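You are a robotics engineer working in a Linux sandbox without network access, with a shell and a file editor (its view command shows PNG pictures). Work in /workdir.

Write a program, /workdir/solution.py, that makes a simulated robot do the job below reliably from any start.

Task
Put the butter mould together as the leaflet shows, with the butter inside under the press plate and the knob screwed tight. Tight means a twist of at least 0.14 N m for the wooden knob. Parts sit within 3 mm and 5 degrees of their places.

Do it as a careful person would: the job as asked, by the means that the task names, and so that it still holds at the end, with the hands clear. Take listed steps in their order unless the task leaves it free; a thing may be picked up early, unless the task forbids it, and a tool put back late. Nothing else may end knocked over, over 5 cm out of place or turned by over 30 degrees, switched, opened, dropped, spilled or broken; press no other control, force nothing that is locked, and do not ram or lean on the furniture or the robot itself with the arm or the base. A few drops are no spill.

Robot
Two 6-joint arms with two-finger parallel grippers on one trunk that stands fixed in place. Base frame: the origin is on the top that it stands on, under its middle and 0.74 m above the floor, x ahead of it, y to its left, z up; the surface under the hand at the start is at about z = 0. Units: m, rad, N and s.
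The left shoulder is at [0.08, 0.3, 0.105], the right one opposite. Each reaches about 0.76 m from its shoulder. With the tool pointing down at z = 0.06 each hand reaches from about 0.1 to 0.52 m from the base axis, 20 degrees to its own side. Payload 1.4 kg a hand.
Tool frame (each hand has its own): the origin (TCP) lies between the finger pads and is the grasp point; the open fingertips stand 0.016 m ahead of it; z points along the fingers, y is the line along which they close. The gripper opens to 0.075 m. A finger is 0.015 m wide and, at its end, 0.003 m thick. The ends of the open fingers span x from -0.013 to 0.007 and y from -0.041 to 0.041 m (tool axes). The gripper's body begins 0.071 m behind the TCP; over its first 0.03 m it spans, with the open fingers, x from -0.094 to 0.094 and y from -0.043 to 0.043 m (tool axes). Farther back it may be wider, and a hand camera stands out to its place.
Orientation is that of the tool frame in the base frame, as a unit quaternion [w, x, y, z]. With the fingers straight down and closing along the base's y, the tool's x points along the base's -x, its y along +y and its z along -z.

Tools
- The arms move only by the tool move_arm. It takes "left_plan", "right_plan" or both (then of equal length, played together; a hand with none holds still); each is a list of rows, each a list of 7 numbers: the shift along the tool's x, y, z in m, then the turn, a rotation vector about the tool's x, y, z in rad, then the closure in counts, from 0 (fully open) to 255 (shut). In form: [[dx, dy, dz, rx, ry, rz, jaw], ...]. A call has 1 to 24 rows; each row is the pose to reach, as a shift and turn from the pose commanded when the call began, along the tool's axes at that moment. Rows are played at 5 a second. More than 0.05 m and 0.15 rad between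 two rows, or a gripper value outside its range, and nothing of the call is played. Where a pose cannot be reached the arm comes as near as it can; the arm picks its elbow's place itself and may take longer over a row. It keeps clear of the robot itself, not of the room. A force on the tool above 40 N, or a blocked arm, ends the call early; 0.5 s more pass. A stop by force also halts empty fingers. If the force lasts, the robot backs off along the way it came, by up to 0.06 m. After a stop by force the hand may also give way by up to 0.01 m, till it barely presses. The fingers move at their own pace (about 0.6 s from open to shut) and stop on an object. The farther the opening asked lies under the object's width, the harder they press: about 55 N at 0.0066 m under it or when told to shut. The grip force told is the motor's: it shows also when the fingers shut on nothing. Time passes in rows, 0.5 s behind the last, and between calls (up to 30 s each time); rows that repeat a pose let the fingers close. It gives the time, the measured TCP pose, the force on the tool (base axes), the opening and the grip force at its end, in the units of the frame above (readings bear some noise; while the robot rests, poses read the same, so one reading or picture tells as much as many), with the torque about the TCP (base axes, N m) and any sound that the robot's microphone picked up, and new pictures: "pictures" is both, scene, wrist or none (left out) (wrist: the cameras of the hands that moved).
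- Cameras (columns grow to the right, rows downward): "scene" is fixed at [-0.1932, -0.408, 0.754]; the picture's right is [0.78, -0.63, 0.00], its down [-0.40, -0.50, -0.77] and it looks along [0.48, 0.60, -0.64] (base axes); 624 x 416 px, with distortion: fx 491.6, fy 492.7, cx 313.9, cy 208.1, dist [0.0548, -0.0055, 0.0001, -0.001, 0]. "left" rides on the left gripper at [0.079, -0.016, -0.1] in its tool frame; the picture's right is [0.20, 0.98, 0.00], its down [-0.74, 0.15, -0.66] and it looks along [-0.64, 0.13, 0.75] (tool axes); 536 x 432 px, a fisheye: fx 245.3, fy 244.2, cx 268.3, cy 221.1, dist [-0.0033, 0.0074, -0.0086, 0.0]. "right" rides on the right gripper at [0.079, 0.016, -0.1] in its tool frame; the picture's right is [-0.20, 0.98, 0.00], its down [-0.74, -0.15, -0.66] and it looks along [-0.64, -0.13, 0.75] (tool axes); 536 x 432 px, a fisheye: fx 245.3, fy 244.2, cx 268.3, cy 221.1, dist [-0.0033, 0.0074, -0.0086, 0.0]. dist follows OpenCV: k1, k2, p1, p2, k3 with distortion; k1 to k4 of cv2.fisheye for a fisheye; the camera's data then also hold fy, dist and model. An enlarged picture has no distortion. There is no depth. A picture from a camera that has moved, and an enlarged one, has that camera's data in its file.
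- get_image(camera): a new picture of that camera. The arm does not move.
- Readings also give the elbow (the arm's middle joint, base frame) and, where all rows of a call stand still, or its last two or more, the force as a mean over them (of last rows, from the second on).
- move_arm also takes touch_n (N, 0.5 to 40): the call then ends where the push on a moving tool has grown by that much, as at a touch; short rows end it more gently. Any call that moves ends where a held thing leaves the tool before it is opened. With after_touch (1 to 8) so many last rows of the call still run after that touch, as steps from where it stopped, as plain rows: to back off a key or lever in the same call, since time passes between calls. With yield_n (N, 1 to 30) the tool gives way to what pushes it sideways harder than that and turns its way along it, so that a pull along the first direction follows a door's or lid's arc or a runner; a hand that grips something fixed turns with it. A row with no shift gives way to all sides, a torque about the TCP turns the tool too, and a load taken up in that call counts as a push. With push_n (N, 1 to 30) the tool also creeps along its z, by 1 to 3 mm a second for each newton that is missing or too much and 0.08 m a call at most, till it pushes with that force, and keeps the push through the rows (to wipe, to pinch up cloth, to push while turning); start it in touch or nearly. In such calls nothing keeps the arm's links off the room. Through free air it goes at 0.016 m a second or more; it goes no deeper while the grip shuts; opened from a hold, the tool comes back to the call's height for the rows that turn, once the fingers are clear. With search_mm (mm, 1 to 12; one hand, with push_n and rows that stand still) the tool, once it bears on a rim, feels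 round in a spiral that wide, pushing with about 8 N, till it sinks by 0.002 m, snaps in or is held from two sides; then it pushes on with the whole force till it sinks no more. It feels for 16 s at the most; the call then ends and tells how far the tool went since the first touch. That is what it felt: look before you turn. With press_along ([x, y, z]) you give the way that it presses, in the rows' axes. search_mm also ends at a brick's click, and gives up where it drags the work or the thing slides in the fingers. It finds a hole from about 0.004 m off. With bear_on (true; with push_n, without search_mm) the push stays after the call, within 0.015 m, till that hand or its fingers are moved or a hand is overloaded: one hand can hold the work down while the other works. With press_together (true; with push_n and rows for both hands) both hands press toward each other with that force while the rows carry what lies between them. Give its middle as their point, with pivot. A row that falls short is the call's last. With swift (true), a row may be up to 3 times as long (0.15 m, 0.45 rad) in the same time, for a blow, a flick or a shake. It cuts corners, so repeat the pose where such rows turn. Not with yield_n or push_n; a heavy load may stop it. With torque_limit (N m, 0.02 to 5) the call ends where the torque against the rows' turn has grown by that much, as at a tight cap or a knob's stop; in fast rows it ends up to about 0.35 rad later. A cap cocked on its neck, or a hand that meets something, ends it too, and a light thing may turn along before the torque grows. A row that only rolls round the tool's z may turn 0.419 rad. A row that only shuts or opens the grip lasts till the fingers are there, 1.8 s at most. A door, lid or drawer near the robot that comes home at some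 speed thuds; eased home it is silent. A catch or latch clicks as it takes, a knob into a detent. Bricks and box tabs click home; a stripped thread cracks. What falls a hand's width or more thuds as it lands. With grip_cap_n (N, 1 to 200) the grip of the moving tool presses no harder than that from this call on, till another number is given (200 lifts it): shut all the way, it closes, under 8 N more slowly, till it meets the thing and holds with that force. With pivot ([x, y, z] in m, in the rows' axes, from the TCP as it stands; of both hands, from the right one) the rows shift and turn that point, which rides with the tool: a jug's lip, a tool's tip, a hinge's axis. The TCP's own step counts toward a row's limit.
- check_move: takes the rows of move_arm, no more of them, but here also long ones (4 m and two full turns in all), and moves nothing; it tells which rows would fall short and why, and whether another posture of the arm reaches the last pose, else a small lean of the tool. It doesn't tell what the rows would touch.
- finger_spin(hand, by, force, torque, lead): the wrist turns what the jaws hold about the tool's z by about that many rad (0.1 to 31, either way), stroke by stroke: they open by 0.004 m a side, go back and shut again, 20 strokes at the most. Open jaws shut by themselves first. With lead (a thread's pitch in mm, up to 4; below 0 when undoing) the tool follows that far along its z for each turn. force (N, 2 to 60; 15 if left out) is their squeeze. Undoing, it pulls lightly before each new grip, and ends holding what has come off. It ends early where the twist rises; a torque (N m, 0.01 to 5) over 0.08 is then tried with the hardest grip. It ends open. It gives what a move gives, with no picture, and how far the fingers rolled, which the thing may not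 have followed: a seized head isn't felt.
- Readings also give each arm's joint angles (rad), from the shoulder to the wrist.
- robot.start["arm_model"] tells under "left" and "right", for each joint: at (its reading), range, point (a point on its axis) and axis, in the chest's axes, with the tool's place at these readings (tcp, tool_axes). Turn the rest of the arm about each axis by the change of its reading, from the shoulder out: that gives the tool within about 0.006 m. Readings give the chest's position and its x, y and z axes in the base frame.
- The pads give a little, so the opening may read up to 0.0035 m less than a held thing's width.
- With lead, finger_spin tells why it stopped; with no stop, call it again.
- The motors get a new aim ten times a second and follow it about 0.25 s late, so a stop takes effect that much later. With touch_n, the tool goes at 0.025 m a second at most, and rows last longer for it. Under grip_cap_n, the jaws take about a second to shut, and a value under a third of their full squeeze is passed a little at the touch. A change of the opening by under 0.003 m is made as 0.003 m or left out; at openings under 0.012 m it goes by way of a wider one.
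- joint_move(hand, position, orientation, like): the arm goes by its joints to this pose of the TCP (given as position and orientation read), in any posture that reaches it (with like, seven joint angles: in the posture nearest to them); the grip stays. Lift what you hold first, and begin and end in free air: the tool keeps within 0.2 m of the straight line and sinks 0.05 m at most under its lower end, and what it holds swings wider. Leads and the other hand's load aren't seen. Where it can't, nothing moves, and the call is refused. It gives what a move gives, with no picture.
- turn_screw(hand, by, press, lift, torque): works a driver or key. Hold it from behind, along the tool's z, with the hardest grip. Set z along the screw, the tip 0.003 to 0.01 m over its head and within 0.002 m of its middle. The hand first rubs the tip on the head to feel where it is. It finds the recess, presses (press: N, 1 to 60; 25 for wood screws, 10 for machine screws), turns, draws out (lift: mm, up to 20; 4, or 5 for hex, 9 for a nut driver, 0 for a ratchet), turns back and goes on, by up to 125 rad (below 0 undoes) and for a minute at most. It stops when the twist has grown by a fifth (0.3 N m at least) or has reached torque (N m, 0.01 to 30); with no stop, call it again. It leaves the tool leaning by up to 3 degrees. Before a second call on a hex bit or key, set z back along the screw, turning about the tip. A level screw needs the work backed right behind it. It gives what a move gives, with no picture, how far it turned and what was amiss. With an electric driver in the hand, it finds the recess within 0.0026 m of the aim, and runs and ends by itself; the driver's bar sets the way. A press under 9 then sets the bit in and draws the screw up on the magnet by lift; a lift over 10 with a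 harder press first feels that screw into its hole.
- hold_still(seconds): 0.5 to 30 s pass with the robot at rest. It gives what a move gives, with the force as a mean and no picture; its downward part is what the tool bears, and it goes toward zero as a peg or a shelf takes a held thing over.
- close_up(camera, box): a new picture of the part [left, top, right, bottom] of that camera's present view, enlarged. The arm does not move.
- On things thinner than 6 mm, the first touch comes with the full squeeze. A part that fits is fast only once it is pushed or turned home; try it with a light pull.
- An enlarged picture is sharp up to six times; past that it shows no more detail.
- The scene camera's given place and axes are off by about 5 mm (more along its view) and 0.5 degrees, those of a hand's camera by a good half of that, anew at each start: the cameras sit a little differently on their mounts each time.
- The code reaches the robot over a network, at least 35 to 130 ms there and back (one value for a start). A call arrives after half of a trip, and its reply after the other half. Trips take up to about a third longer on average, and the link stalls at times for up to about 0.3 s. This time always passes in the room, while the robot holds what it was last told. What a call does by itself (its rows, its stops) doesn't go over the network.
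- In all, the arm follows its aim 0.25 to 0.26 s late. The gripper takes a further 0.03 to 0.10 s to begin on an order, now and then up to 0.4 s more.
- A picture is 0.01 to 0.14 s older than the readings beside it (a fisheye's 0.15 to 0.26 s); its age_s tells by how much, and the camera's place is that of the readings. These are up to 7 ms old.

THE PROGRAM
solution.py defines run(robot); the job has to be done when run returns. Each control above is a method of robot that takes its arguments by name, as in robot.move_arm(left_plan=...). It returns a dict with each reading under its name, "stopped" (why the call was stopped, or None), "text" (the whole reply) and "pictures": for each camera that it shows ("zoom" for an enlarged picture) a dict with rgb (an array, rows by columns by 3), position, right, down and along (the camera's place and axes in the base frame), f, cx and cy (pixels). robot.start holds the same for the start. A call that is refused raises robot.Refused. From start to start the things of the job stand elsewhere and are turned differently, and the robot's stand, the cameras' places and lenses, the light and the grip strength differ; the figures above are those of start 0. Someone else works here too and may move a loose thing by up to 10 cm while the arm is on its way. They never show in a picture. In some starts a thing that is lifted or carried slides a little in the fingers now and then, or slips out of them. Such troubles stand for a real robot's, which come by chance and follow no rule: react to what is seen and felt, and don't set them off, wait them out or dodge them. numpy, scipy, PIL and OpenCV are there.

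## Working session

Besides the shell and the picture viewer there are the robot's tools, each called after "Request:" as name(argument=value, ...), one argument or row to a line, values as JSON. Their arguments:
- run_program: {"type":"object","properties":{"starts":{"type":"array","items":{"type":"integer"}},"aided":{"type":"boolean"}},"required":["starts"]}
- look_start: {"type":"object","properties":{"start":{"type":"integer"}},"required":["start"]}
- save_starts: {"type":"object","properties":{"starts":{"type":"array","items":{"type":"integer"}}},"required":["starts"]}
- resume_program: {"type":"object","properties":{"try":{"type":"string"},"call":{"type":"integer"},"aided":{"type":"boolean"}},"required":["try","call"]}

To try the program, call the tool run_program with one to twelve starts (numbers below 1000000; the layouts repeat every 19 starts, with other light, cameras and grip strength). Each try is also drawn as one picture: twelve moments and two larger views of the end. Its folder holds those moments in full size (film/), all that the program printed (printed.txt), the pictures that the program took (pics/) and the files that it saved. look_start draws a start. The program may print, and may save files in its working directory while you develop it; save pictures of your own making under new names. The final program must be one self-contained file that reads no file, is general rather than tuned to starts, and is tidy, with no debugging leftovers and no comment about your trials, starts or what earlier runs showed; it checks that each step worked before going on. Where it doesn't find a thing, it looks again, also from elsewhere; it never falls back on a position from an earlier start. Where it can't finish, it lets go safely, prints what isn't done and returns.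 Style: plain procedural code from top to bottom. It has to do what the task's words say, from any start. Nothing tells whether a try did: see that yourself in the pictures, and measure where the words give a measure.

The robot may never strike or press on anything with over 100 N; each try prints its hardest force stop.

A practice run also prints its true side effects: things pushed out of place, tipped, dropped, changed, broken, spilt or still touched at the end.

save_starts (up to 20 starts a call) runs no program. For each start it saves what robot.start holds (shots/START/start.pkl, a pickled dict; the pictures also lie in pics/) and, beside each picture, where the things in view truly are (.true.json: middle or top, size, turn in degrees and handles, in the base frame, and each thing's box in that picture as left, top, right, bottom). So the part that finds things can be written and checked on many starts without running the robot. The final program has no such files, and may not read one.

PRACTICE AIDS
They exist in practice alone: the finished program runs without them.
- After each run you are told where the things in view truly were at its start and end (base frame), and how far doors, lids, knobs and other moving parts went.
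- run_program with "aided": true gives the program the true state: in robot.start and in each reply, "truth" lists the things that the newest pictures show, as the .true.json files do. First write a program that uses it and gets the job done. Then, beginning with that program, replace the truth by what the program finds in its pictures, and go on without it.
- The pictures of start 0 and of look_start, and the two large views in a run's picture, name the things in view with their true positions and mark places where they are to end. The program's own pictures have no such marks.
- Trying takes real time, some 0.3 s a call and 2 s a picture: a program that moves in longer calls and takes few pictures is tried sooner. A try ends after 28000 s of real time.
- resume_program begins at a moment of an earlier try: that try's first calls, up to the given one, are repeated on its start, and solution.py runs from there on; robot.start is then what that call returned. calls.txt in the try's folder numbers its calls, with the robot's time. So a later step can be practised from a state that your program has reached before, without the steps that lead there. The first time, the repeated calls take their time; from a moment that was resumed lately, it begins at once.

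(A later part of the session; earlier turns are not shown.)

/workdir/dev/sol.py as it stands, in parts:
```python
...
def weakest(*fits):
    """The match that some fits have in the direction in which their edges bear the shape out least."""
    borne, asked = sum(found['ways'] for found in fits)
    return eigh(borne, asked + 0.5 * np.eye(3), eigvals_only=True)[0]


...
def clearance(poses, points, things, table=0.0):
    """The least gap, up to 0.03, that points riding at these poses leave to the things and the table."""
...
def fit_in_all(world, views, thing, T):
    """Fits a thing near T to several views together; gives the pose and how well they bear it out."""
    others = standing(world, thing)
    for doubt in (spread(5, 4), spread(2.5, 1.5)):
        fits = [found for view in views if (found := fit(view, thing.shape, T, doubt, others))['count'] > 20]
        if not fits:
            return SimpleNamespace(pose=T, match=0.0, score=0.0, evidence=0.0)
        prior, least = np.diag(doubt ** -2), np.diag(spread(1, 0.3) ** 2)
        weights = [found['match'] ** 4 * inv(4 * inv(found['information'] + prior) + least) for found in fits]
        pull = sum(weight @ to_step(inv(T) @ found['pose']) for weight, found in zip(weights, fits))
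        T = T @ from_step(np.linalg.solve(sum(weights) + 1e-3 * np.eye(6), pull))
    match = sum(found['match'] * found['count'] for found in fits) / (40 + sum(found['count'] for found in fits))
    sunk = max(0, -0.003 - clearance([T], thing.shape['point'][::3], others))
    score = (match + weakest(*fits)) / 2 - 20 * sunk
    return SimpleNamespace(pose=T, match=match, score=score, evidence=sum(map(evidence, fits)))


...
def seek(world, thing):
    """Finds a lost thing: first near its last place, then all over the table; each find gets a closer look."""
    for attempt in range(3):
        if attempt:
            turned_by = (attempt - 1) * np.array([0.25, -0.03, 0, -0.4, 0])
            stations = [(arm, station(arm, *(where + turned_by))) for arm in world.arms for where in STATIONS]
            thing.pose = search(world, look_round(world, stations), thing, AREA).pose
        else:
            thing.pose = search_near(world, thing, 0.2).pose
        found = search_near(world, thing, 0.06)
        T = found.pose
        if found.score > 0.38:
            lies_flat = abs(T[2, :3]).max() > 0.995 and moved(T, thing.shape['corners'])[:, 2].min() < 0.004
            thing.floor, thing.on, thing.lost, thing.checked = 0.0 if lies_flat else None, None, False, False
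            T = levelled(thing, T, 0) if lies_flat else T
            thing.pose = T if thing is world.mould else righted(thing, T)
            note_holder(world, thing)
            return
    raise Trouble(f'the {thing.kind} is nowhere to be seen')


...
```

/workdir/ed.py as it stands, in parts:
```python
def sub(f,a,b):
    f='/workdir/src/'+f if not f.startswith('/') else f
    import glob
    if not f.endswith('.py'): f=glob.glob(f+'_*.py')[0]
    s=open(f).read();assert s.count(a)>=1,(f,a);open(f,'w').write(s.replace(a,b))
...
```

View /workdir/runs/087_start3/v066_seek_clamp.jpg

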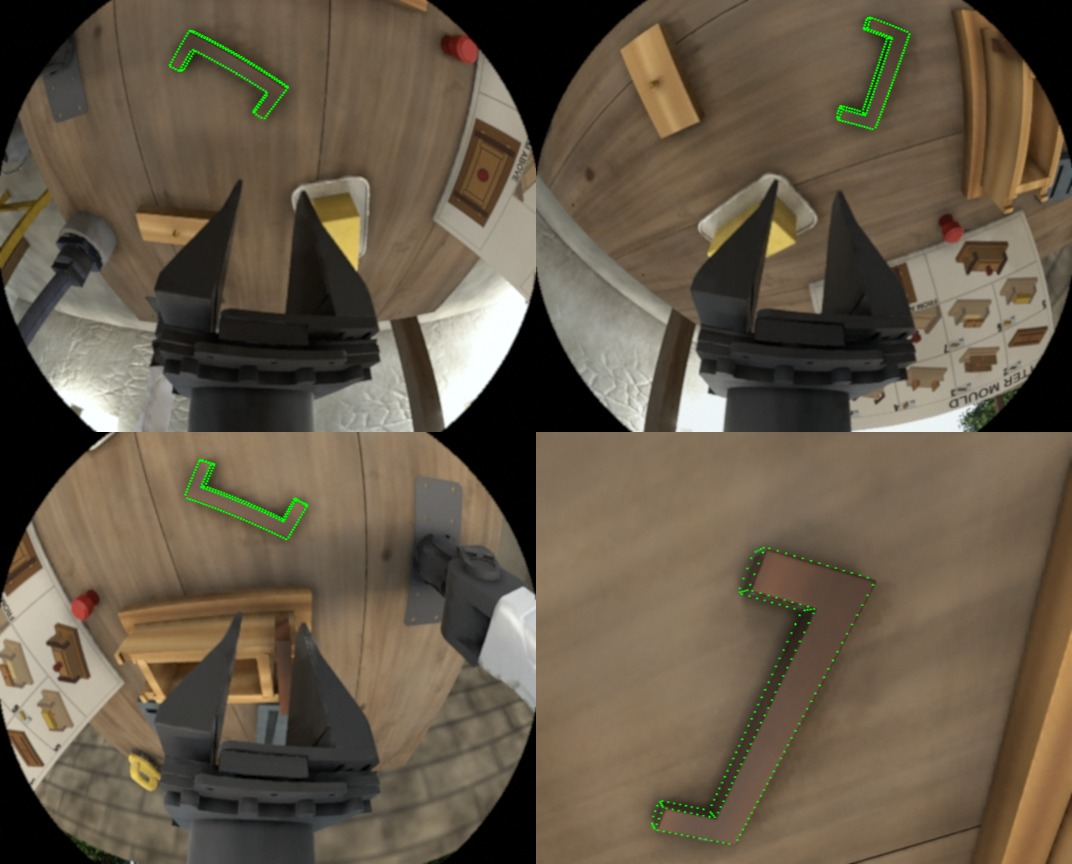

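```bash
cd /workdir; grep -h "^SEEK" runs/0[6-8]*/full.txt | python3 -c "
import sys,re,collections
rows=collections.defaultdict(list)
for l in sys.stdin:
    m=re.match(r'SEEK (\w+) (\d+) ([-\d.]+) \(([-\d.]+)\).*err., array\(\[(.*?)\]\)',l)
    if not m: continue
    e=[float(v) for v in m.group(5).split(',')]
    err=sum(v*v for v in e)**.5
    rows[m.group(1),int(m.group(2))>3].append((float(m.group(3)),err))
for k,v in sorted(rows.items()):
    print(k,'good',sorted(round(s,2) for s,e in v if e<6))
    print(k,'BAD ',sorted((round(s,2),round(e)) for s,e in v if e>=6))
"; cat src/d_plan.py | sed -n 1,140p
```

```text
('butter', False) good [0.52, 0.63]
('butter', False) BAD  [(0.57, 7), (0.71, 7)]
('clamp', False) good [0.27, 0.29, 0.29, 0.3, 0.3, 0.31, 0.31, 0.31, 0.35, 0.35, 0.35, 0.36, 0.37, 0.4, 0.41, 0.42, 0.44, 0.48, 0.52, 0.52, 0.58]
('clamp', False) BAD  [(0.24, 23)]
('clamp', True) good [0.41, 0.43, 0.44, 0.45, 0.46, 0.48]
('clamp', True) BAD  []
('end', False) good [0.46, 0.5, 0.52, 0.52, 0.55, 0.56, 0.59, 0.59, 0.59, 0.6, 0.6, 0.61, 0.64, 0.64, 0.66, 0.67, 0.69, 0.69, 0.7, 0.7, 0.74]
('end', False) BAD  [(0.28, 171), (0.39, 175), (0.52, 7), (0.53, 9), (0.56, 6)]
('knob', False) good [0.44, 0.45, 0.45, 0.48, 0.55, 0.55, 0.56, 0.61, 0.7, 0.72]
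('knob', False) BAD  []
('plate', False) good [0.65, 0.65, 0.66, 0.68, 0.7, 0.7, 0.71, 0.71, 0.75, 0.76, 0.77, 0.77]
('plate', False) BAD  []
('side', False) good [0.52, 0.55, 0.56, 0.57, 0.59, 0.62, 0.63, 0.63, 0.63, 0.67, 0.68, 0.68, 0.7, 0.71, 0.72, 0.73]
('side', False) BAD  []


# ---------------------------------------------------------------- the parts and their places

# Where the parts belong, in the base's frame and in the leaflet's order.
PLACES = {
    'side': [flat(0, -0.035, 0.012, 0), flat(0, 0.035, 0.012, np.pi)],
    'end': [flat(x, 0, 0.022, np.pi / 2) for x in (-0.066, 0.066)],
    'clamp': [flat(x, 0, 0.052, np.pi / 2) for x in (-0.0854, 0.0854)],
    'butter': [shift(z=0.022)],
    'plate': [shift(z=0.072)],
    'knob': [shift(z=0.092)],
}

# How a part is held to be put in (mm): the width between the fingers, the height of their
# tips over its foot, and how far they rise to be well clear of it.
GRIPS = {'side': (14, 42, 40), 'end': (12, 35, 37), 'clamp': (14, 27, 25), 'butter': (50, 31, 32),
         'plate': (54, 8, 37), 'knob': (32, 10, 40)}

# The blocks by which a part that has fallen over can be taken.
BLOCKS = {
    'side': [(-75, 75, -7, 7, 0, 70)],
    'end': [(-32.5, 32.5, -6, 6, 0, 60)],
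    'clamp': [(-42, 42, -7, 7, 25, 40), (-55, -43, -7, 7, 0, 40), (43, 55, -7, 7, 0, 40)],
    'butter': [(-57, 57, -25, 25, 0, 50)],
    'plate': [(-59, 59, -27, 27, 0, 20)],
    'knob': [(-16, 16, -16, 16, 14, 38), (-13, 13, -13, 13, 0, 10)],
}

# A tight part goes in tilted, with the lower edge that the camera sees first.  It sways while it
# sinks, till that edge finds the gap, slides up to the gap's end and is then laid level.  Each line:
# the rows to get there, that edge's offset along the part and its height over its place (mm), the
# tilt (degrees), how far this edge and the far one sway across, and how far the part sways along (mm).
ENTRIES = {
    'side': ((0, -4, 15, 4, 0, 0, 0), (24, -4, 5, 4, 2.5, 2.5, 0), (6, -3, -1, 4, 2.5, 2.5, 0), (6, 5, -1, 4, 1, 1, 0),
             (18, 5, -3, 0, 1, 2.5, 0), (6, 2, -6, -1, 1, 2, 0), (3, 0, -5, 0, 0, 0, 0)),
    'end': ((0, -2, 65, 8, 0, 0, 0), (24, -2, 56, 8, 2, 2, 0), (6, 2.5, 55, 8, 1, 1, 0), (24, 2.5, 54, 0, 1, 2.5, 0),
            (6, 1.5, 47, 0, 1, 2.5, 0)),
    'clamp': ((0, 4, 36, 7, 0, 0, 0), (5, 4, 16, 7, 0, 0, 0), (5, -2, 16, 7, 0, 0, 0), (6, -2, 15, 0, 0, 0, 0),
              (3, 0, 9, 0, 0, 0, 0), (18, 0, 3, 0, 2, 2, 0), (12, 0, 1, 0, 3.5, 3.5, 0), (6, 0, -4, 0, 2, 3.5, 0),
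              (3, 0, -4, 0, 0, 0, 0)),
    'butter': ((0, 0, 66, 0, 0, 0, 0), (12, 0, 52, 0, 1, 1, 0)),
    'plate': ((0, -3, 15, 4, 0, 0, 0), (24, -3, 5, 4, 2.5, 2.5, 0), (6, 4, 4, 4, 1, 1, 0), (24, 3.5, 1, 0, 1, 3, 0),
              (3, 0, 0, 0, 0, 0, 0)),
    'knob': ((0, 0, 16, 0, 0, 0, 0), (12, 0, 9.5, 0, 1, 1, 1), (12, 0, 7, 0, 2.5, 2.5, 2.5), (3, 0, 4, 0, 0, 0, 0)),
}

# In mm over its place: a part meets its guides at the first height, and has found its way in once it lies lower
# than the second.  It is then lowered to the third and let go, and has to be seen lower than the fourth.
HEIGHTS = {'side': (10, 4, -5, 3.5), 'end': (60, 55.5, -5, 3.5), 'clamp': (27, 3.2, -4, 3.2),
           'butter': (60, 58, 34, 10), 'plate': (10, 6, 0, 5.5), 'knob': (12, 10.2, 4, 15)}


def turns_of(world, kind):
    """The poses, in the base's frame, in which a part fills one of the places that are left."""
    angles = np.arange(0, 2 * np.pi, {'side': 2, 'knob': 0.125}.get(kind, 1) * np.pi)
    return (np.array(world.places[kind])[:, None] @ turn(2, angles)).reshape(-1, 4, 4)


def righted(thing, T):
    """Of the poses in which a thing looks the same as at T, the most upright one."""
    if thing.kind == 'knob':
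        return T @ turn(2, np.arctan2(T[2, 1], T[2, 0]))
    corners = thing.shape['corners']
    same = [S for S in about(thing.shape['middle'], QUARTER_TURNS)
            if np.linalg.norm(moved(S, corners)[:, None] - corners, axis=-1).min(1).max() < MM]
    return max(T @ same, key=lambda T: T[2, 2])


def levelled(thing, T, floor):
    """The pose T set flat on a floor of this height."""
    tilt = np.cross(T[:3, :3] @ T[2, :3].round(), (0, 0, 1))
    T = about(moved(T, thing.shape['middle']), from_step(np.r_[0, 0, 0, tilt])) @ T
    return shift(z=floor - moved(T, thing.shape['corners'])[:, 2].min()) @ T


def look_alikes(thing, T):
    """The pose T, and others in which the thing has nearly the same outline."""
    turns = {'side': [turn(axis, np.pi) for axis in range(3)], 'end': [turn(1, np.pi / 2)], 'knob': [turn(0, np.pi)]}
    return [T] + [T @ about(thing.shape['middle'], S) for S in turns.get(thing.kind, [])]


def entry(part, hand):
    """The part's poses, row by row, on its way into its place (which is the origin)."""
    keys = np.array(ENTRIES[part.kind], float)
    rows = np.arange(keys[:, 0].sum() + 1)
    along, height, tilt = (np.interp(rows, np.cumsum(keys[:, 0]), values) for values in keys.T[1:4])
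    sways = np.repeat(keys[:, 4:], np.maximum(keys[:, 0], 1).astype(int), 0).T * MM
    first, far, lengthwise = sways * np.sin((rows + [[0], [0], [1.5]]) * np.pi / 3)
    near = np.sign(hand[0, 0] + 1e-9)
    edge = near * part.shape['corners'][:, 0].max()
    return (flat(edge + near * along * MM + lengthwise, first, height * MM, (first - far) / (2 * edge))
            @ turn(1, near * tilt * DEG) @ shift(-edge))


def leaning(part, angles):
    """Turns of a part that tip it sideways in the mouth of its guides."""
    return about((0, 0, HEIGHTS[part.kind][0] * MM), turn(0, np.asarray(angles)))


def within_reach(world, arm, place, poses):
    """Poses of the held part against its place, each leaning by as little as the arm's reach allows."""
    angles = np.linspace(-0.2, 0.2, 81)
    leant = leaning(arm.holds, angles)[:, None] @ poses
    room = slack(arm, world.mould.pose @ place @ leant @ inv(arm.grip))
    return leant[np.argmin(abs(angles)[:, None] + 100 * np.maximum(0, 0.025 - room), 0), range(leant.shape[1])]


# ---------------------------------------------------------------- ways through free air

CARRY = 0.105  # hand and load travel this high, over everything on the table
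FOOT = joined_boxes([(-45, 45, -45, 45, 0, 150)], 'black')
WRIST = [box_corners((-94, -8, -36, 36, -230, -71)), box_corners((-10, 96, -30, 30, -140, -88))]


def skin(pieces, spacing):
    """Points all over the surfaces of some convex pieces."""
    shares = np.array([(a, b, 24 - a - b) for a in range(25) for b in range(25 - a)]) / 24
    points = np.vstack([(shares @ piece[ConvexHull(piece).simplices]).reshape(-1, 3) for piece in pieces])
    return np.vstack([points[np.unique((points / spacing).round(), axis=0, return_index=True)[1]], *pieces])


FINGER = skin(hand_shape(0)['pieces'][:1], 0.006)
PALM = skin(hand_shape(0)['pieces'][2:] + WRIST, 0.016)


def hand_points(opening):
    finger = FINGER + (0, opening / 2, 0)
    return np.vstack([finger, finger * (1, -1, 1), PALM])


def whole_hand(opening):
    return with_planes({'pieces': hand_shape(opening)['pieces'] + WRIST})


def standing(world, *but):
    """Shapes and poses of the things whose places are known."""
    return [(t.shape, t.pose) for t in world.things if not t.lost and not any(t is b for b in but)]
```

```bash
cd /workdir; sed -n 140,372p src/d_plan.py
```

```text
def obstacles(world, *but):
    """Shapes and poses of what stands on the table, the robot's own feet included."""
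    feet = [(0, 0), *(arm.points[0, :2] for arm in world.arms)]
    return standing(world, *but) + [(FOOT, shift(x, y)) for x, y in feet]


def clearance(poses, points, things, table=0.0):
    """The least gap, up to 0.03, that points riding at these poses leave to the things and the table."""
    points = moved(np.array(poses), points).reshape(-1, 3)
    gap = points[:, 2].min() - table
    for shape, T in things:
        corners = moved(T, shape['corners'])
        near = points[((points > corners.min(0) - 0.03) & (points < corners.max(0) + 0.03)).all(1)]
        if len(near):
            gap = min(gap, gap_to(shape, moved(inv(T), near)).min())
    return min(gap, 0.03)


def straight(A, B, count):
    """Poses from A on to B's position."""
    return flat(*(np.linspace(0, 1, count) * (B - A)[:3, 3:]), 0) @ A


def lifted(arm, T, rise, points=None):
    """The pose T raised, or raised till the points are that high; the tool leans and draws back where it must."""
    out = T[:3, 3] - arm.points[0]
    heading = turn(2, np.arctan2(out[1], out[0]))
    lean, back = (a.ravel() for a in np.meshgrid(np.arange(-0.6, 0.8, 0.04), np.arange(0, 0.16, 0.01)))
    poses = about(T[:3, 3], heading @ turn(1, -lean) @ heading.T) @ T
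    if points is not None:
        rise = np.maximum(0, rise - (poses[:, 2, :3] @ points.T + poses[:, 2, 3:]).min(1))
        back = back - max(0, 0.2 - np.hypot(*out[:2]))
    poses[:, :3, 3] -= back[:, None] * heading[:3, 0]
    poses[:, 2, 3] += rise
    room = slack(arm, poses)
    return poses[np.argmin(abs(lean) + 6 * back + 100 * np.maximum(0, 0.04 - room))]


def between(arm, A, B, step):
    """Poses after A up to B, with the joints turning evenly by at most step."""
    a, b = backward(arm, A), backward(arm, B)
    if np.isnan(b - a).any():
        raise Trouble('the way is out of reach')
    return forward(arm, np.linspace(a, b, int(np.abs(b - a).max() / step) + 2)[1:])


def route(arm, A, B, points, height=CARRY):
    """Poses from A to B by way of the carrying height."""
    first, last = (lifted(arm, T, height, points) for T in (A, B))
    stops = [A, first, *(lifted(arm, T, height, points) for T in between(arm, first, last, 0.5)[:-1]), last, B]
    return np.vstack([between(arm, a, b, 0.07) for a, b in zip(stops, stops[1:])])


def station(arm, bearing, radius, height, roll=0.0, lean=0.0):
    """A hand pose round the arm's foot; a positive bearing is toward the arm's own side."""
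    return (flat(*arm.points[0, :2], 0, arm.side * bearing) @ shift(radius, 0, height)
            @ turn(1, -lean) @ turn(2, arm.side * roll) @ DOWN)


REST = (0.9, 0.2, 0.155)


# ---------------------------------------------------------------- choosing arm and grasp
# A grasp holds the hand's pose in the part's frame, its pose before it goes in, and the width that it closes on.
# Its skew turns it against a part that leans awkwardly; the closing fingers then straighten that part.

TIP = 0.016


def pitched(tips, width, clear, pitches):
    """Grasps with the fingertips at a pose whose z points away from the part."""
    poses = tips @ flat(0, 0, 0.007 * abs(np.sin(pitches)), 0) @ turn(1, pitches) @ DOWN @ shift(z=-TIP)
    return [SimpleNamespace(pose=T, hover=shift(*clear * tips[:3, 2]) @ T, width=width, skew=np.eye(4)) for T in poses]


def usual_grasps(part):
    """The ways to hold a part for putting it in."""
    width, height, clear = np.array(GRIPS[part.kind]) * MM
    return [grasp for spin in np.arange(0, 2 * np.pi, np.pi / 8 if part.kind == 'knob' else np.pi)
            for grasp in pitched(flat(0, 0, height, spin), width, clear, np.arange(-0.7, 0.71, 0.1))]


def all_grasps(part):
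    """The ways to hold a part from any of its sides."""
    grasps = []
    for block, R in itertools.product(BLOCKS[part.kind], QUARTER_TURNS):
        spans = np.reshape(block, (3, 2)) * MM
        length, width, height = abs(np.ptp(spans, axis=1) @ R[:3, :3])
        depth = min(0.022, height - 0.0025)
        for along in {0, min(0, 0.015 - length / 2) * 0.8, max(0, length / 2 - 0.015) * 0.8} if width < OPEN else ():
            tips = shift(*spans.mean(1)) @ R @ shift(along, 0, height / 2 - depth)
            grasps += pitched(tips, width, depth + 0.02, np.arange(-0.9, 0.91, 0.15))
    return [grasp for grasp in grasps if gap_to(part.shape, moved(grasp.pose, hand_points(grasp.width))).min() > -MM]


def effort(world, parts, grasps, most_lean=1.0):
    """How awkward it is for each arm, with each grasp, at each of a part's poses; infinite where it can't."""
    parts = np.reshape(parts, (-1, 4, 4))
    poses, hovers = (np.array(each)[:, None] for each in zip(*((g.pose, g.hover) for g in grasps)))
    lean = np.arccos(np.clip(-poses[:, 0, :3, 2] @ parts[:, 2, :3].T, -1, 1))
    costs = np.full((2, *lean.shape), np.inf)
    g, k = np.nonzero(lean < most_lean)
    for arm, cost in zip(world.arms, costs):
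        hands = parts[k] @ poses[g, 0]
        room = np.minimum(slack(arm, hands), slack(arm, parts[k] @ hovers[g, 0]))
        awkward = lean[g, k] + 0.03 / np.maximum(room, 0.03) + (60 * crowding(arm, hands)) ** 2
        cost[g, k] = np.where(room > 0.03, awkward, np.inf)
    return costs


def cheapest(costs, fine):
    """The index of the least finite cost that passes a test, or None."""
    for index in zip(*np.unravel_index(np.argsort(costs, axis=None)[:400], costs.shape)):
        if np.isfinite(costs[index]) and fine(*index):
            return index
    return None


def sweep(T, grasp):
    """The hand's poses on its way to a part at T."""
    return T @ straight(grasp.hover, grasp.pose, 5)


def picks(world, part, grasps, skews):
    """The grasps that can take the part where it lies, with their skews and openings, and their costs for each arm."""
    grasps = [SimpleNamespace(**vars(g) | {'skew': g.pose @ turn(0, angle) @ inv(g.pose)})
              for g in grasps for angle in skews]
    skewed = [SimpleNamespace(pose=g.skew @ g.pose, hover=g.skew @ g.hover) for g in grasps]
    costs = effort(world, part.pose, skewed)[..., 0]
    things = obstacles(world, part) + [(part.shape, part.pose)]
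    for g in np.nonzero(np.isfinite(costs).any(0))[0]:
        grasp = grasps[g]
        for room in (0.02, 0.008):
            grasp.opening = min(OPEN, grasp.width + room)
            gap = clearance(sweep(part.pose @ grasp.skew, grasp), hand_points(grasp.opening), things, -0.003)
            if gap > 0.001:
                break
        costs[:, g] += 0.001 / gap + 0.008 / room + RANDOM.uniform(0, 0.3 * world.troubles) if gap > 0.001 else np.inf
    usable = np.isfinite(costs).any(0)
    return list(itertools.compress(grasps, usable)), costs[:, usable]


def puts(world, part, grasps):
    """What it costs each arm to put the part in with each grasp at each of its places; it leans only if it must."""
    places = world.mould.pose @ turns_of(world, part.kind)
    ways = [entry(part, grasp.pose)[[-1, 0]] @ grasp.pose for grasp in grasps + usual_grasps(part)[:30]]
    for lean in (0, 0.07, 0.14):
        leant = [[SimpleNamespace(pose=low @ last, hover=high @ shift(z=0.005) @ first) for last, first in ways]
                 for low, high in leaning(part, np.outer((lean, -lean), (0.6, 1)))]
        costs = np.minimum(*(effort(world, places, each) for each in leant))
        if np.isfinite(costs).any():
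            return 2 * costs[:, :len(grasps)]
    raise Trouble(f'neither hand reaches the place of the {part.kind}')


def free_spots(world, part, lying=np.eye(4)):
    """Poses on the bare table for a part that lies in a certain way, and what it costs to go on from each."""
    hull = ConvexHull(world.extent).equations
    x, y, yaw = RANDOM.uniform((0.14, -0.45, 0), (0.48, 0.55, 2 * np.pi), (4000, 3)).T
    spots = flat(x, y, 0, yaw)[(np.c_[x, y] @ hull[:, :2].T + hull[:, 2]).max(1) < 0] @ lying
    taken = np.ones((400, 800), np.uint8)
    for shape, T in obstacles(world, part):
        outline = moved(T, shape['corners'])[:, 1::-1] * 500 + (400, 0)
        cv2.fillConvexPoly(taken, cv2.convexHull(outline.astype(np.int32)), 0)
    gaps = cv2.distanceTransform(taken, cv2.DIST_L2, 3) / 500
    cells = (moved(spots, part.shape['point'][::8])[..., :2] * 500 + (0, 400)).astype(int)
    gap = gaps[cells[..., 0], cells[..., 1]].min(1)
    roomy = np.nonzero(gap > 0.012)[0][:500]
    spots, grasps = spots[roomy], usual_grasps(part)[:45]
    onward = (effort(world, spots, grasps) + puts(world, part, grasps).min(2, keepdims=True)).min((0, 1))
    return spots, np.minimum(onward, 10 + 10 * abs(spots[:, 1, 3])) + 0.02 / gap[roomy]


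def has_room(world, part, T, grasp, opening):
    """Whether the hand can leave a part at T."""
    return clearance(sweep(T, grasp), hand_points(min(OPEN, opening)), obstacles(world, part), -0.002) > 0


def plan_meeting(world, part, grasps, to_pick):
    """The arm and grasp to take a fallen part with, the other hand's grasp, and the pose in the air where they meet."""
    seconds = [g for g in all_grasps(part) if g.pose[2, 2] < -0.72 and (g.hover - g.pose)[2, 3] > 0.01]
    meetings = np.tile(np.eye(4), (1500, 1, 1))
    meetings[:, :3, :3] = Rotation.random(1500, RANDOM).as_matrix()
    meetings[:, :3, 3] = RANDOM.uniform((0.24, -0.04, 0.18), (0.38, 0.04, 0.25), (1500, 3))
    meetings = meetings @ shift(*-part.shape['middle'])
    giving, taking = (effort(world, meetings, each, 1.35) ** 2 for each in (grasps, seconds))
    where, costs = np.zeros((2, len(grasps), len(seconds)), int), np.zeros((2, len(grasps), len(seconds)))
    for a, g in np.ndindex(2, len(grasps)):
        both = giving[a, g] + taking[1 - a]
        where[a, g], costs[a, g] = both.argmin(1), both.min(1) + 2 * to_pick[a, g]

    def apart(a, g, s):
        T = meetings[where[a, g, s]]
        seconds[s].opening = min(OPEN, seconds[s].width + 0.02)
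        pairs = [(world.arms[a], grasps[g], seconds[s]), (world.arms[1 - a], seconds[s], grasps[g])]
        if any(clearance(sweep(T, own), hand_points(own.opening), [(whole_hand(other.opening), T @ other.pose)]) < 0.008
               for _, own, other in pairs):
            return False
        return all(clearance(route(arm, T @ own.hover, station(arm, *REST), PALM), hand_points(own.opening),
                             [(whole_hand(other.opening), T @ other.pose), (part.shape, T)]) > 0.008
                   for arm, own, other in pairs)

    index = cheapest(costs, apart)
    if index is None:
        return None
    a, g, s = index
    return SimpleNamespace(arm=world.arms[a], grasp=grasps[g], place=None, second=seconds[s],
                           meeting=meetings[where[index]])


def plan_move(world, part, skews):
    """How to bring a part straight to one of its places, or else upright to a spot from where that can be done."""
    places = turns_of(world, part.kind)
    grasps, to_pick = picks(world, part, usual_grasps(part), skews)
    if grasps:
        goals = world.mould.pose @ shift(z=max(HEIGHTS[part.kind][2], 0) * MM + 0.004) @ places
        index = cheapest(to_pick[..., None] + puts(world, part, grasps),
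                         lambda _, g, k: has_room(world, part, goals[k], grasps[g], grasps[g].width + 0.004))
        if index:
            a, g, k = index
            return SimpleNamespace(arm=world.arms[a], grasp=grasps[g], place=places[k], second=None)
    if not grasps or part.pose[2, 2] < 0.9:
        grasps, to_pick = picks(world, part, all_grasps(part), skews)
    if not grasps:
        return None
    spots, onward = free_spots(world, part)
    costs = to_pick[..., None] + effort(world, spots, grasps) + onward
    costs[:, [clearance([grasp.pose], hand_points(grasp.opening), []) < 0.002 for grasp in grasps]] = np.inf
    index = cheapest(costs, lambda _, g, k: has_room(world, part, spots[k], grasps[g], grasps[g].opening))
    if index:
        return SimpleNamespace(arm=world.arms[index[0]], grasp=grasps[index[1]], place=None, second=None)
    return plan_meeting(world, part, grasps, to_pick)
```

```bash
cd /workdir; cat src/c_arm.py src/e_move.py; cat build.py dev/x_resume.py dev/x_chaos.py dev/x_stats.py dev/sum.sh; cat dev/chaos.txt
```

```text
# ---------------------------------------------------------------- arms
# An arm's joints truly stand at their readings plus fixed offsets, plus what shifts the tool by a
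# fixed step, and its camera sits a little off its given mount.  Hand poses are true poses, not readings.

JOINTS = [0, 1, 3, 4, 5, 6]
AXES = (2, 1, 1, 1, 0, 2)
SQUARE = np.array([0, 0, 1, 1, 1, 0]) * np.pi / 2
DOWN = turn(1, np.pi)
OPEN = 0.075


def read_pose(reply, hand):
    w, x, y, z = reply[hand + '_orientation']
    return pose(Rotation.from_quat([x, y, z, w]).as_matrix(), reply[hand + '_position'])


def make_arm(start, hand):
    """An arm's geometry at the joint angles SQUARE, where the tool points down, and its state."""
    model = start['arm_model'][hand]
    axes, points, at, limits = (np.array(model[key])[JOINTS] for key in ('axis', 'point', 'at', 'range'))
    points += start['chest position']
    T = np.eye(4)
    for k in range(6):
        swing = about(points[k], from_step(np.r_[0, 0, 0, unit(axes[k]) * (SQUARE[k] - at[k])]))
        axes[k], points[k] = T[:3, :3] @ axes[k], moved(T, points[k])
        T = T @ swing
    points[:, 1] = points[0, 1]
    points[4:] = points[5, 0], points[0, 1], points[4, 2]
    tool = read_pose(start, hand)
    given_mount = inv(tool) @ camera_pose(start['pictures'][hand])
    return SimpleNamespace(hand=hand, side=np.sign(points[0, 1]), points=points, limits=limits, tool=T @ tool,
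                           signs=np.sign(axes[range(6), AXES]), given_mount=given_mount, mount=given_mount,
                           offsets=np.zeros(6), shift=np.zeros(3), joints=at, width=start[hand + '_width'],
                           force=0.0, aim=tool, opening=OPEN, holds=None, grip=None, halted=False,
                           barred=np.empty((0, 6)))


def forward(arm, joints):
    """Tool pose(s) at joint angles."""
    T = np.eye(4)
    for k in range(6):
        T = T @ about(arm.points[k], turn(AXES[k], arm.signs[k] * (joints[..., k] - SQUARE[k])))
    return T @ arm.tool


def backward(arm, T):
    """Joint angles for tool pose(s), elbow up; NaN where out of reach."""
    M = T @ inv(arm.tool)
    wrist = M[..., :3, :3] @ arm.points[5] + M[..., :3, 3] - arm.points[0]
    swing = np.arctan2(wrist[..., 1], wrist[..., 0])
    R = turn(2, -swing) @ M
    pitch = np.arctan2(R[..., 0, 2], R[..., 2, 2])
    tip, roll = np.arcsin(-np.clip(R[..., 1, 2], -1, 1)), np.arctan2(R[..., 1, 0], R[..., 1, 1])
    foot, upper, fore, link = np.diff(arm.points[:5, 2] + 1j * arm.points[:5, 0])
    span = wrist[..., 2] + 1j * np.hypot(wrist[..., 0], wrist[..., 1]) - foot - link * np.exp(1j * pitch)
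    cosine = (abs(span) ** 2 - abs(upper) ** 2 - abs(fore) ** 2) / (2 * abs(upper * fore))
    elbow = np.arccos(np.where(abs(cosine) < 1, cosine, np.nan)) - np.angle(fore / upper)
    shoulder = np.angle(span * np.conj(upper + fore * np.exp(1j * elbow)))
    return np.stack([swing, shoulder, elbow, pitch - shoulder - elbow, tip, roll], -1) * arm.signs + SQUARE


def true_joints(arm, joints):
    """The angles at which the joints stand at their readings."""
    nudged = backward(arm, shift(*arm.shift / 100) @ forward(arm, joints))
    return joints + arm.offsets + 100 * (nudged - joints)


def hand_at(arm, joints):
    """True hand pose(s) at joint readings."""
    return forward(arm, true_joints(arm, joints))


def joints_at(arm, T, rounds=8):
    """Joint readings at true hand pose(s)."""
    joints = rough = backward(arm, shift(*-arm.shift) @ T) - arm.offsets
    for _ in range(rounds):
        miss = np.nan_to_num(backward(arm, T) - true_joints(arm, joints))
        joints = np.clip(joints + miss, rough - 0.05, rough + 0.05)
    return joints


def hand_pose(arm):
    return hand_at(arm, arm.joints)


def slack(arm, T):
    """How far (rad) the joints stay from their limits, a straight elbow and barred postures, at hand pose(s)."""
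    joints = np.array([backward(arm, T), joints_at(arm, T, 0)])
    room = np.minimum(joints - arm.limits[:, 0], arm.limits[:, 1] - joints).min(-1)
    apart = abs(joints[..., None, :] - arm.barred).max(-1).min(-1, initial=1) - 0.08
    return np.nan_to_num(np.min([room, joints[..., 2] - 0.55, apart], (0, 1)), nan=-1.0)


# Balls round the hand camera, the gripper's body and the wrist, in the tool frame.
BALLS = np.array([(0.082, 0, -0.096), (-0.031, 0, -0.053), (-0.044, 0, -0.166)])


def crowding(arm, T):
    """How far the hand comes into the room that the robot keeps round this arm's foot, the mast and the other arm."""
    balls = moved(T, BALLS)
    own = (0.12, 0.16, 0) - np.linalg.norm(balls - arm.points[0], axis=-1)
    mast = (0.15, 0.22, 0.185) - np.hypot(balls[..., 0] + 0.118, np.maximum(balls[..., 1] * arm.side, 0))
    other = (0.1, 0.155, 0.165) - np.linalg.norm(balls[..., :2] - arm.points[0, :2] * (1, -1), axis=-1)
    return np.max([own, mast, other], (0, -1), initial=0)


# ---------------------------------------------------------------- moving and looking

FRICTION = 0.22 * DEG  # by about this much a moving joint trails its command


def note(world, reply):
    """Takes over the readings of a reply, and notices a part that has slipped out."""
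    for arm in world.arms:
        arm.joints = backward(arm, read_pose(reply, arm.hand))
        arm.width, arm.force = reply[arm.hand + '_width'], reply[arm.hand + '_finger_force']
    for arm in world.arms:
        part = arm.holds
        if part:
            part.pose = hand_pose(arm) @ arm.grip
        if part and (arm.width < arm.grasp.width - 0.008 or arm.force < 1.2):
            arm.holds, arm.opening, part.lost = None, OPEN, True
            raise Trouble(f'the {part.kind} slipped out of the fingers')


def plan_of(arm, aims):
    """The rows that take an arm through tool poses, as the readings have them."""
    jaw = round(255 * (1 - arm.opening / OPEN))
    return {arm.hand + '_plan': [[*map(float, to_step(T)), jaw] for T in inv(arm.aim) @ aims]}


def play(world, arm, aims, **options):
    """Plays rows of tool poses, as the readings have them; arm.aim keeps the one that was last commanded."""
    for _ in range(len(aims) // 24 + 4):
        chunk = aims[:24]
        reply = world.robot.move_arm(**plan_of(arm, chunk), **options)
        stopped = reply['stopped'] or ''
        gone, shortfall = (np.linalg.norm((read_pose(reply, arm.hand) - T)[:3, 3])
                           for T in (forward(arm, arm.joints), chunk[-1]))
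        if 'out of reach' in reply['text']: print('REACH %.1f' % (shortfall / MM), [l for l in reply['text'].splitlines() if 'out of reach' in l])  #dbg
        if 'would meet' in reply['text']: print('MEET', arm.hand, 'gone %.1f short %.1f' % (gone / MM, shortfall / MM), 'from', np.degrees(arm.joints), 'to', np.degrees(backward(arm, chunk[-1])), read_pose(reply, arm.hand)[:3, 3] * 1e3, 'crowd %.3f' % crowding(arm, read_pose(reply, arm.hand)))  #dbg
        if not stopped and 'would meet' in reply['text'] and shortfall > 0.006:
            arm.halted, stopped = True, 'the arm would meet the robot'
            if gone > 0.003 or shortfall < 0.03:
                arm.barred = np.vstack([arm.barred, backward(arm, chunk[-1])])
        arm.aim = read_pose(reply, arm.hand) if stopped else chunk[-1]
        note(world, reply)
        if 'left the tool' in stopped:
            # Soft butter that gives between the fingers passes for lost; note has checked that it is there.
            aims = aims[np.linalg.norm(chunk - arm.aim, axis=(1, 2)).argmin():]
        elif stopped and 'torque_limit' not in options:
            break
        elif stopped or len(aims) <= 24:
            return reply
        else:
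            aims = aims[24:]
    raise Trouble('a move was stopped: ' + stopped)


def readings_at(arm, poses):
    """The joint readings at hand poses."""
    joints = joints_at(arm, np.reshape(poses, (-1, 4, 4)))
    allowed = np.clip(joints, *arm.limits.T)
    if not (abs(joints - allowed) < 0.08).all():
        raise Trouble('the way is out of reach')
    return allowed


def paced(arm, joints, stride):
    """Rows that follow a path of joint readings, at most stride and 0.14 rad apart."""
    rows, aims = [arm.aim], forward(arm, joints)
    while len(aims):
        ahead = np.array([to_step(T) for T in inv(rows[-1]) @ aims])
        sizes = np.maximum(np.linalg.norm(ahead[:, :3], axis=1) / stride, np.linalg.norm(ahead[:, 3:], axis=1) / 0.14)
        within = np.argmax(np.r_[sizes, 2] > 1)
        rows.append(aims[within - 1] if within else rows[-1] @ from_step(ahead[0] / np.ceil(sizes[0])))
        aims = aims[within:]
    return np.array(rows[1:] + rows[-1:])


def follow(world, arm, poses, stride=0.035):
    """Moves the hand to a pose in free air, or along a path."""
    play(world, arm, paced(arm, readings_at(arm, poses), stride))


def settle(world, arm, poses, stride=0.035):
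    """As follow, but a fading shake frees the joints of their friction, so that their sag can be taken out."""
    joints = readings_at(arm, poses)
    shake = np.outer(np.linspace(0.8, 0, 11) * (-1) ** np.arange(11) * DEG, (1, 1, -1, 1, 1, 1))
    reply = play(world, arm, np.vstack([paced(arm, joints, stride), forward(arm, joints[-1] + shake)]))
    arm.aim = read_pose(reply, arm.hand)


def feel(world, arm, poses):
    """Plays hand poses that lie close together, one a row, with each joint's command ahead by its friction."""
    joints = readings_at(arm, poses)
    lead = FRICTION * np.tanh(np.diff(joints, axis=0, prepend=[arm.joints]) / (0.1 * DEG))
    play(world, arm, np.vstack([paced(arm, joints[:1] + lead[:1], 0.01)[:-1], forward(arm, joints + lead)]))


def set_fingers(world, arm, opening, **options):
    arm.opening = opening
    return play(world, arm, np.array([arm.aim] * 2), **options)


def sag(arm):
    """By about how much the arm gives under its load."""
    return 0.024 if arm.holds and arm.holds.kind == 'butter' else 0.0


def way_to(arm, T):
    """Poses that bring the hand, with its load, to T by way of the carrying height."""
    points = hand_points(max(arm.width, arm.opening))
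    if arm.holds:
        points = np.vstack([points, moved(arm.grip, arm.holds.shape['corners'])])
    return route(arm, hand_pose(arm), T, points, CARRY + sag(arm))


def rest(world, arm):
    """Takes an arm out of the way."""
    T = station(arm, *REST)
    if np.linalg.norm((hand_pose(arm) - T)[:3, 3]) > 0.03:
        follow(world, arm, way_to(arm, T))


def partner(world, arm):
    return next(other for other in world.arms if other is not arm)


def look(world, arm):
    """A view from the hand's camera."""
    picture = world.robot.get_image(camera=arm.hand)['pictures'][arm.hand]
    arm.joints = backward(arm, camera_pose(picture) @ inv(arm.given_mount))
    other = partner(world, arm)
    return posed({'pictures': [picture], 'arm': arm, 'joints': arm.joints,
                  'screens': [(hand_shape(arm.width), None), (whole_hand(other.width), hand_pose(other))]})


def posed(view):
    """Sets a view's camera and hand where the arm's present calibration puts them."""
    hand = hand_at(view['arm'], view['joints'])
    view['camera'] = hand @ view['arm'].mount
    view['screens'][0] = view['screens'][0][0], hand
    return view


def enlarge(world, view, points, least=130):
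    """Adds to the view an enlarged picture of what lies round some points."""
    whole = view['pictures'][0]
    pixels = project(whole, moved(inv(view['camera']), np.reshape(points, (-1, 3))))
    pixels = pixels[in_picture(whole, pixels)]
    if len(pixels):
        middle = (pixels.min(0) + pixels.max(0)) / 2
        half = np.clip(np.ptp(pixels, axis=0).max() + 12, least, 300) / 2
        corner = np.clip(middle - half, 0, np.array(whole['rgb'].shape[1::-1]) - 2 * half)
        box = [int(v) for v in (*corner, *(corner + 2 * half))]
        view['pictures'].append(world.robot.close_up(camera=view['arm'].hand, box=box)['pictures']['zoom'])


def close_view(world, arm, thing):
    view = look(world, arm)
    enlarge(world, view, moved(thing.pose, thing.shape['point']))
    return view
import sys,glob,re
final='--final' in sys.argv
extra=[a for a in sys.argv[1:] if a.endswith('.py')]
src=''.join(open(f).read() for f in sorted(glob.glob('/workdir/src/[a-y]_*.py')))
if final:
    src=''.join(l for l in src.splitlines(True) if not l.rstrip().endswith('#dbg'))
else:
    src+=open('/workdir/src/z_debug.py').read()
for f in extra: src+='\n\n'+open(f).read()
open('/workdir/dev/sol.py' if '--lib' in sys.argv else '/workdir/solution.py','w').write(src)
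@logged
def run(robot):
    KEEP[0]=True;LIMIT[0]=6
    world,=restore(robot,open('/workdir/dev/resume.txt').read().split()[0])
    for arm in world.arms:
        arm.force=robot.start[arm.hand+'_finger_force']
        if arm.holds and not hasattr(arm.grasp,'skew'): arm.grasp.skew=np.eye(4)
    n=int(open('/workdir/dev/resume.txt').read().split()[1]);left=lambda:sum(map(len,world.places.values()));goal=left()-n
    world.troubles=0
    while left()>max(goal,0) and world.troubles<6:
        went_well(next_step,world,next(k for k in PLACES if world.places[k]))
    stand_down(world)
    print('left',left(),'troubles',world.troubles,file=sys.__stdout__)
real_run=run;real_insert=insert
import os
SEED=int(os.path.basename(os.getcwd()).split('start')[1])+1000*int(os.path.basename(os.getcwd())[:3])
CH=np.random.default_rng(SEED);DONE=set()
KINDS=eval(open('/workdir/dev/chaos.txt').read())
def insert(world,arm,place):
    part=arm.holds;key=(part.kind,len(world.places[part.kind]))
    if key not in DONE and CH.random()<KINDS.get(part.kind,0):
        DONE.add(key)
        way=entry(part,arm.grasp.pose);over=within_reach(world,arm,place,shift(z=0.005)@way[0])[0]
        path=way_to(arm,world.mould.pose@place@over@inv(arm.grip));f=CH.uniform(.1,.6)
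        follow(world,arm,path[:max(2,int(f*len(path)))]);set_fingers(world,arm,min(OPEN,arm.width+.02))
        print('CHAOS drop',key,'%.2f'%f,part.pose[:3,3]*1e3)
        arm.holds,arm.opening,part.lost=None,OPEN,True
        raise Trouble('dropped on purpose')
    DONE.add(key)
    real_insert(world,arm,place)
@logged
def run(robot):
    KEEP[0]=False;LIMIT[0]=10
    real_run(robot)
    print(open('full.txt').read().splitlines()[-1],file=sys.__stdout__)
real_run=run
@logged
def run(robot):
    KEEP[0]=True;LIMIT[0]=5
    real_run(robot)
    print(open('full.txt').read().splitlines()[-1],file=sys.__stdout__)
#!/bin/bash
# anomalies of runs
for d in /workdir/runs/$1*; do echo "== $(basename $d)"; grep -a 'Trouble\|CHAOS\|relay\|False\|NUDG\|SEEK\|FAIL\|stopped in\|thud\|Error\|handover\|Not done' $d/full.txt | grep -av 'torque grew' | cut -c1-${2:-170}; done
dict(side=.4,end=.35,clamp=.35,butter=.5,plate=.6,knob=.6)
```

```bash
cd /workdir; cat ed.py; PYTHONPATH=. python3 - <<'E'
from ed import *
sub('f',"""    sunk = max(0, -0.003 - clearance([T], thing.shape['point'][::3], others))
    score = (match + weakest(*fits)) / 2 - 20 * sunk
""","""    edges, outward = thing.shape['point'][::3], (thing.shape['face1'] + thing.shape['face2'])[::3]
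    sunk = max(0, -0.003 - clearance([T], edges, others))
    place_taken = clearance([T], edges - 0.004 * outward, others) < -0.003
    score = (match + weakest(*fits)) / 2 - 20 * sunk - 0.5 * place_taken
""")
sub('f',"""    for attempt in range(3):
        if attempt:
            turned_by""","""    for attempt, least_score in enumerate((0.38, 0.3, 0.25)):
        if attempt:
            turned_by""")
sub('f',"if found.score > 0.38:","if found.score > least_score:")
E
python3 build.py --lib; ls dev; grep -a -B3 -A6 "SEEK end 3 0.28\|SEEK end 3 0.39" runs/0[6-8]*/full.txt | cut -c1-230
```

```text
def sub(f,a,b):
    f='/workdir/src/'+f if not f.startswith('/') else f
    import glob
    if not f.endswith('.py'): f=glob.glob(f+'_*.py')[0]
    s=open(f).read();assert s.count(a)>=1,(f,a);open(f,'w').write(s.replace(a,b))
def between(f,a,b,new):
    import glob
    f=glob.glob('/workdir/src/'+f+'_*.py')[0];s=open(f).read();i=s.index(a);j=s.index(b,i) if b else len(s);open(f,'w').write(s[:i]+new+s[j:])
__pycache__
b7.txt
bm.pkl
cal0.pkl
cal1.pkl
cal2.pkl
cal3.pkl
cal4.pkl
cal5.pkl
cal6.pkl
cal7.pkl
cal8.pkl
cal9.pkl
chaos.txt
colours.pkl
end0.pkl
end1.pkl
f0.txt
f1.txt
fit17.pkl
fit7.pkl
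fit8.pkl
k0.py
kin.pkl
lay.py
lint.py
mont.py
nudge0.pkl
nudge1.pkl
o1.txt
o2.txt
pres0.pkl
pres1.pkl
resume.txt
self.npy
slide0.pkl
slide1.pkl
sol.py
sum.sh
t1.py
t10.py
t11.py
t12.py
t13.py
t14.py
t15.py
t16.py
t17.py
t2.py
t3.py
t4.py
t5.py
t6.py
t7.py
t8.py
t9.py
t_44.py
t_a.py
t_b.py
t_b4.py
t_b7.py
t_bd.py
t_bd2.py
t_bd3.py
t_bd4.py
t_bd5.py
t_bd6.py
t_bias.py
t_bmodel.py
t_bmodel2.py
t_butter.py
t_crowd.py
t_disc.py
t_end.py
t_flip.py
t_flip2.py
t_flip3.py
t_flip4.py
t_fric.py
t_insp.py
t_meet.py
t_mem.py
t_nudge.py
t_phase.py
t_pick.py
t_plan36.py
t_pres.py
t_pres2.py
t_rad.py
t_rad2.py
t_rad3.py
t_reach.py
t_refit2.py
t_sag.py
t_seek.py
t_self.py
t_self2.py
t_self3.py
t_self4.py
t_show.py
t_slide.py
t_survey.py
t_survey2.py
t_worn.py
t_z.py
t_z2.py
v0.py
v1.py
v2.py
x_a.py
x_b4.py
x_b5.py
x_b6.py
x_b7.py
x_bdata.py
x_butter.py
x_butter2.py
x_butter3.py
x_centre.py
x_chaos.py
x_collect.py
x_drop.py
x_fric.py
x_knob.py
x_knob2.py
x_knob3.py
x_probe.py
x_resume.py
x_self.py
x_self2.py
x_side.py
x_stall.py
x_stats.py
x_trials.py
z0.pkl
z1.pkl
runs/087_start2/full.txt-Trouble: the end slipped out of the fingers.
runs/087_start2/full.txt-CHECKPOINT trouble228 228
runs/087_start2/full.txt-  search ['0.23', '0.25', '0.25', '0.26', '0.23', '0.25', '0.27', '0.26', '0.23', '0.23', '0.00', '0.18']
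runs/087_start2/full.txt:SEEK end 3 0.28 (0.34) [583.8  93.   50. ] [ 0.2  1.  -0.2] ('err', array([  92.3, -143.9,   -2.7]), 'tilt', 15, 'vs 101')
runs/087_start2/full.txt-  search ['0.41', '0.40', '0.38', '0.41', '0.36', '0.41', '0.39', '0.37', '0.40', '0.37', '0.00', '0.31']
runs/087_start2/full.txt:SEEK end 3 0.39 (0.47) [525.3  69.9  50.4] [-0.9 -0.4  0.1] ('err', array([  67.3, -161.3,    6.3]), 'tilt', 15, 'vs 84')
runs/087_start2/full.txt-pick end left pitch 0.7 width 0.012 relay
runs/087_start2/full.txt-  refit end 0.19 0.05 250 [-0.1 -1.2  3.3  3.  -0.4  3.1]
runs/087_start2/full.txt-Trouble: the end is not where it was.
runs/087_start2/full.txt-CHECKPOINT trouble248 248
runs/087_start2/full.txt-  search ['0.02', '0.07', '0.22', '0.12', '0.36', '0.43', '0.46', '0.46', '0.34', '0.29', '0.05', '0.35']
runs/087_start2/full.txt-SEEK end 3 0.46 (0.50) [477.4 257.1  18.1] [ 0.2 -0.   1. ] ('err', array([-1. , -0.6,  0.1]), 'tilt', 15, 'vs 14')
```

```bash
cd /workdir; cat dev/t_seek.py; ls runs/087*/k*_seek.pkl | wc -l
```

```text
from lay import *
import glob,sol,io,contextlib
np.set_printoptions(precision=2)
sol.true_near=sol.keep_seek=lambda *a:None
for f in sorted(sum([glob.glob('../runs/%s*/k*seek*'%p) for p in sys.argv[2].split(',')],[]))[int(sys.argv[1])::2]:
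    world,views,thing,area,T0,alltr=pickle.load(open(f,'rb'))
    if thing.kind=='butter': thing.shape=SHAPES['butter']
    L=[t for tr in alltr[-8:] for t in tr if thing.kind in t['name'] and 'holder' not in t['name'] and 'dish' not in t['name']]
    t0=time.time()
    with contextlib.redirect_stdout(io.StringIO()): r=search(world,views,thing,area)
    def err(T): return min([np.linalg.norm(moved(T,thing.shape['middle'])-t['centre'])*1e3 for t in L]+[999])
    good=[a for a in sol.ALL if err(a.pose)<8];bad=[a for a in sol.ALL if err(a.pose)>14]
    b=max(bad,key=lambda a:a.score) if bad else None
    print(f[8:-9],thing.kind,len(views),'old %.0f new %.0f'%(err(T0),err(r.pose)),'score %.2f m %.2f w %.2f s %.0f'%(r.score,r.match,r.weakest,r.sunk*1e3),'| ngood',len(good),'bad','%.2f m %.2f w %.2f e %.0f'%(b.score,b.match,b.weakest,err(b.pose)) if b else '','%.0fs'%(time.time()-t0),[int(a.evidence) for a in sol.ALL[-len(look_alikes(thing,T0)):]] if thing.kind in('side','end') else '',flush=True)
96
```

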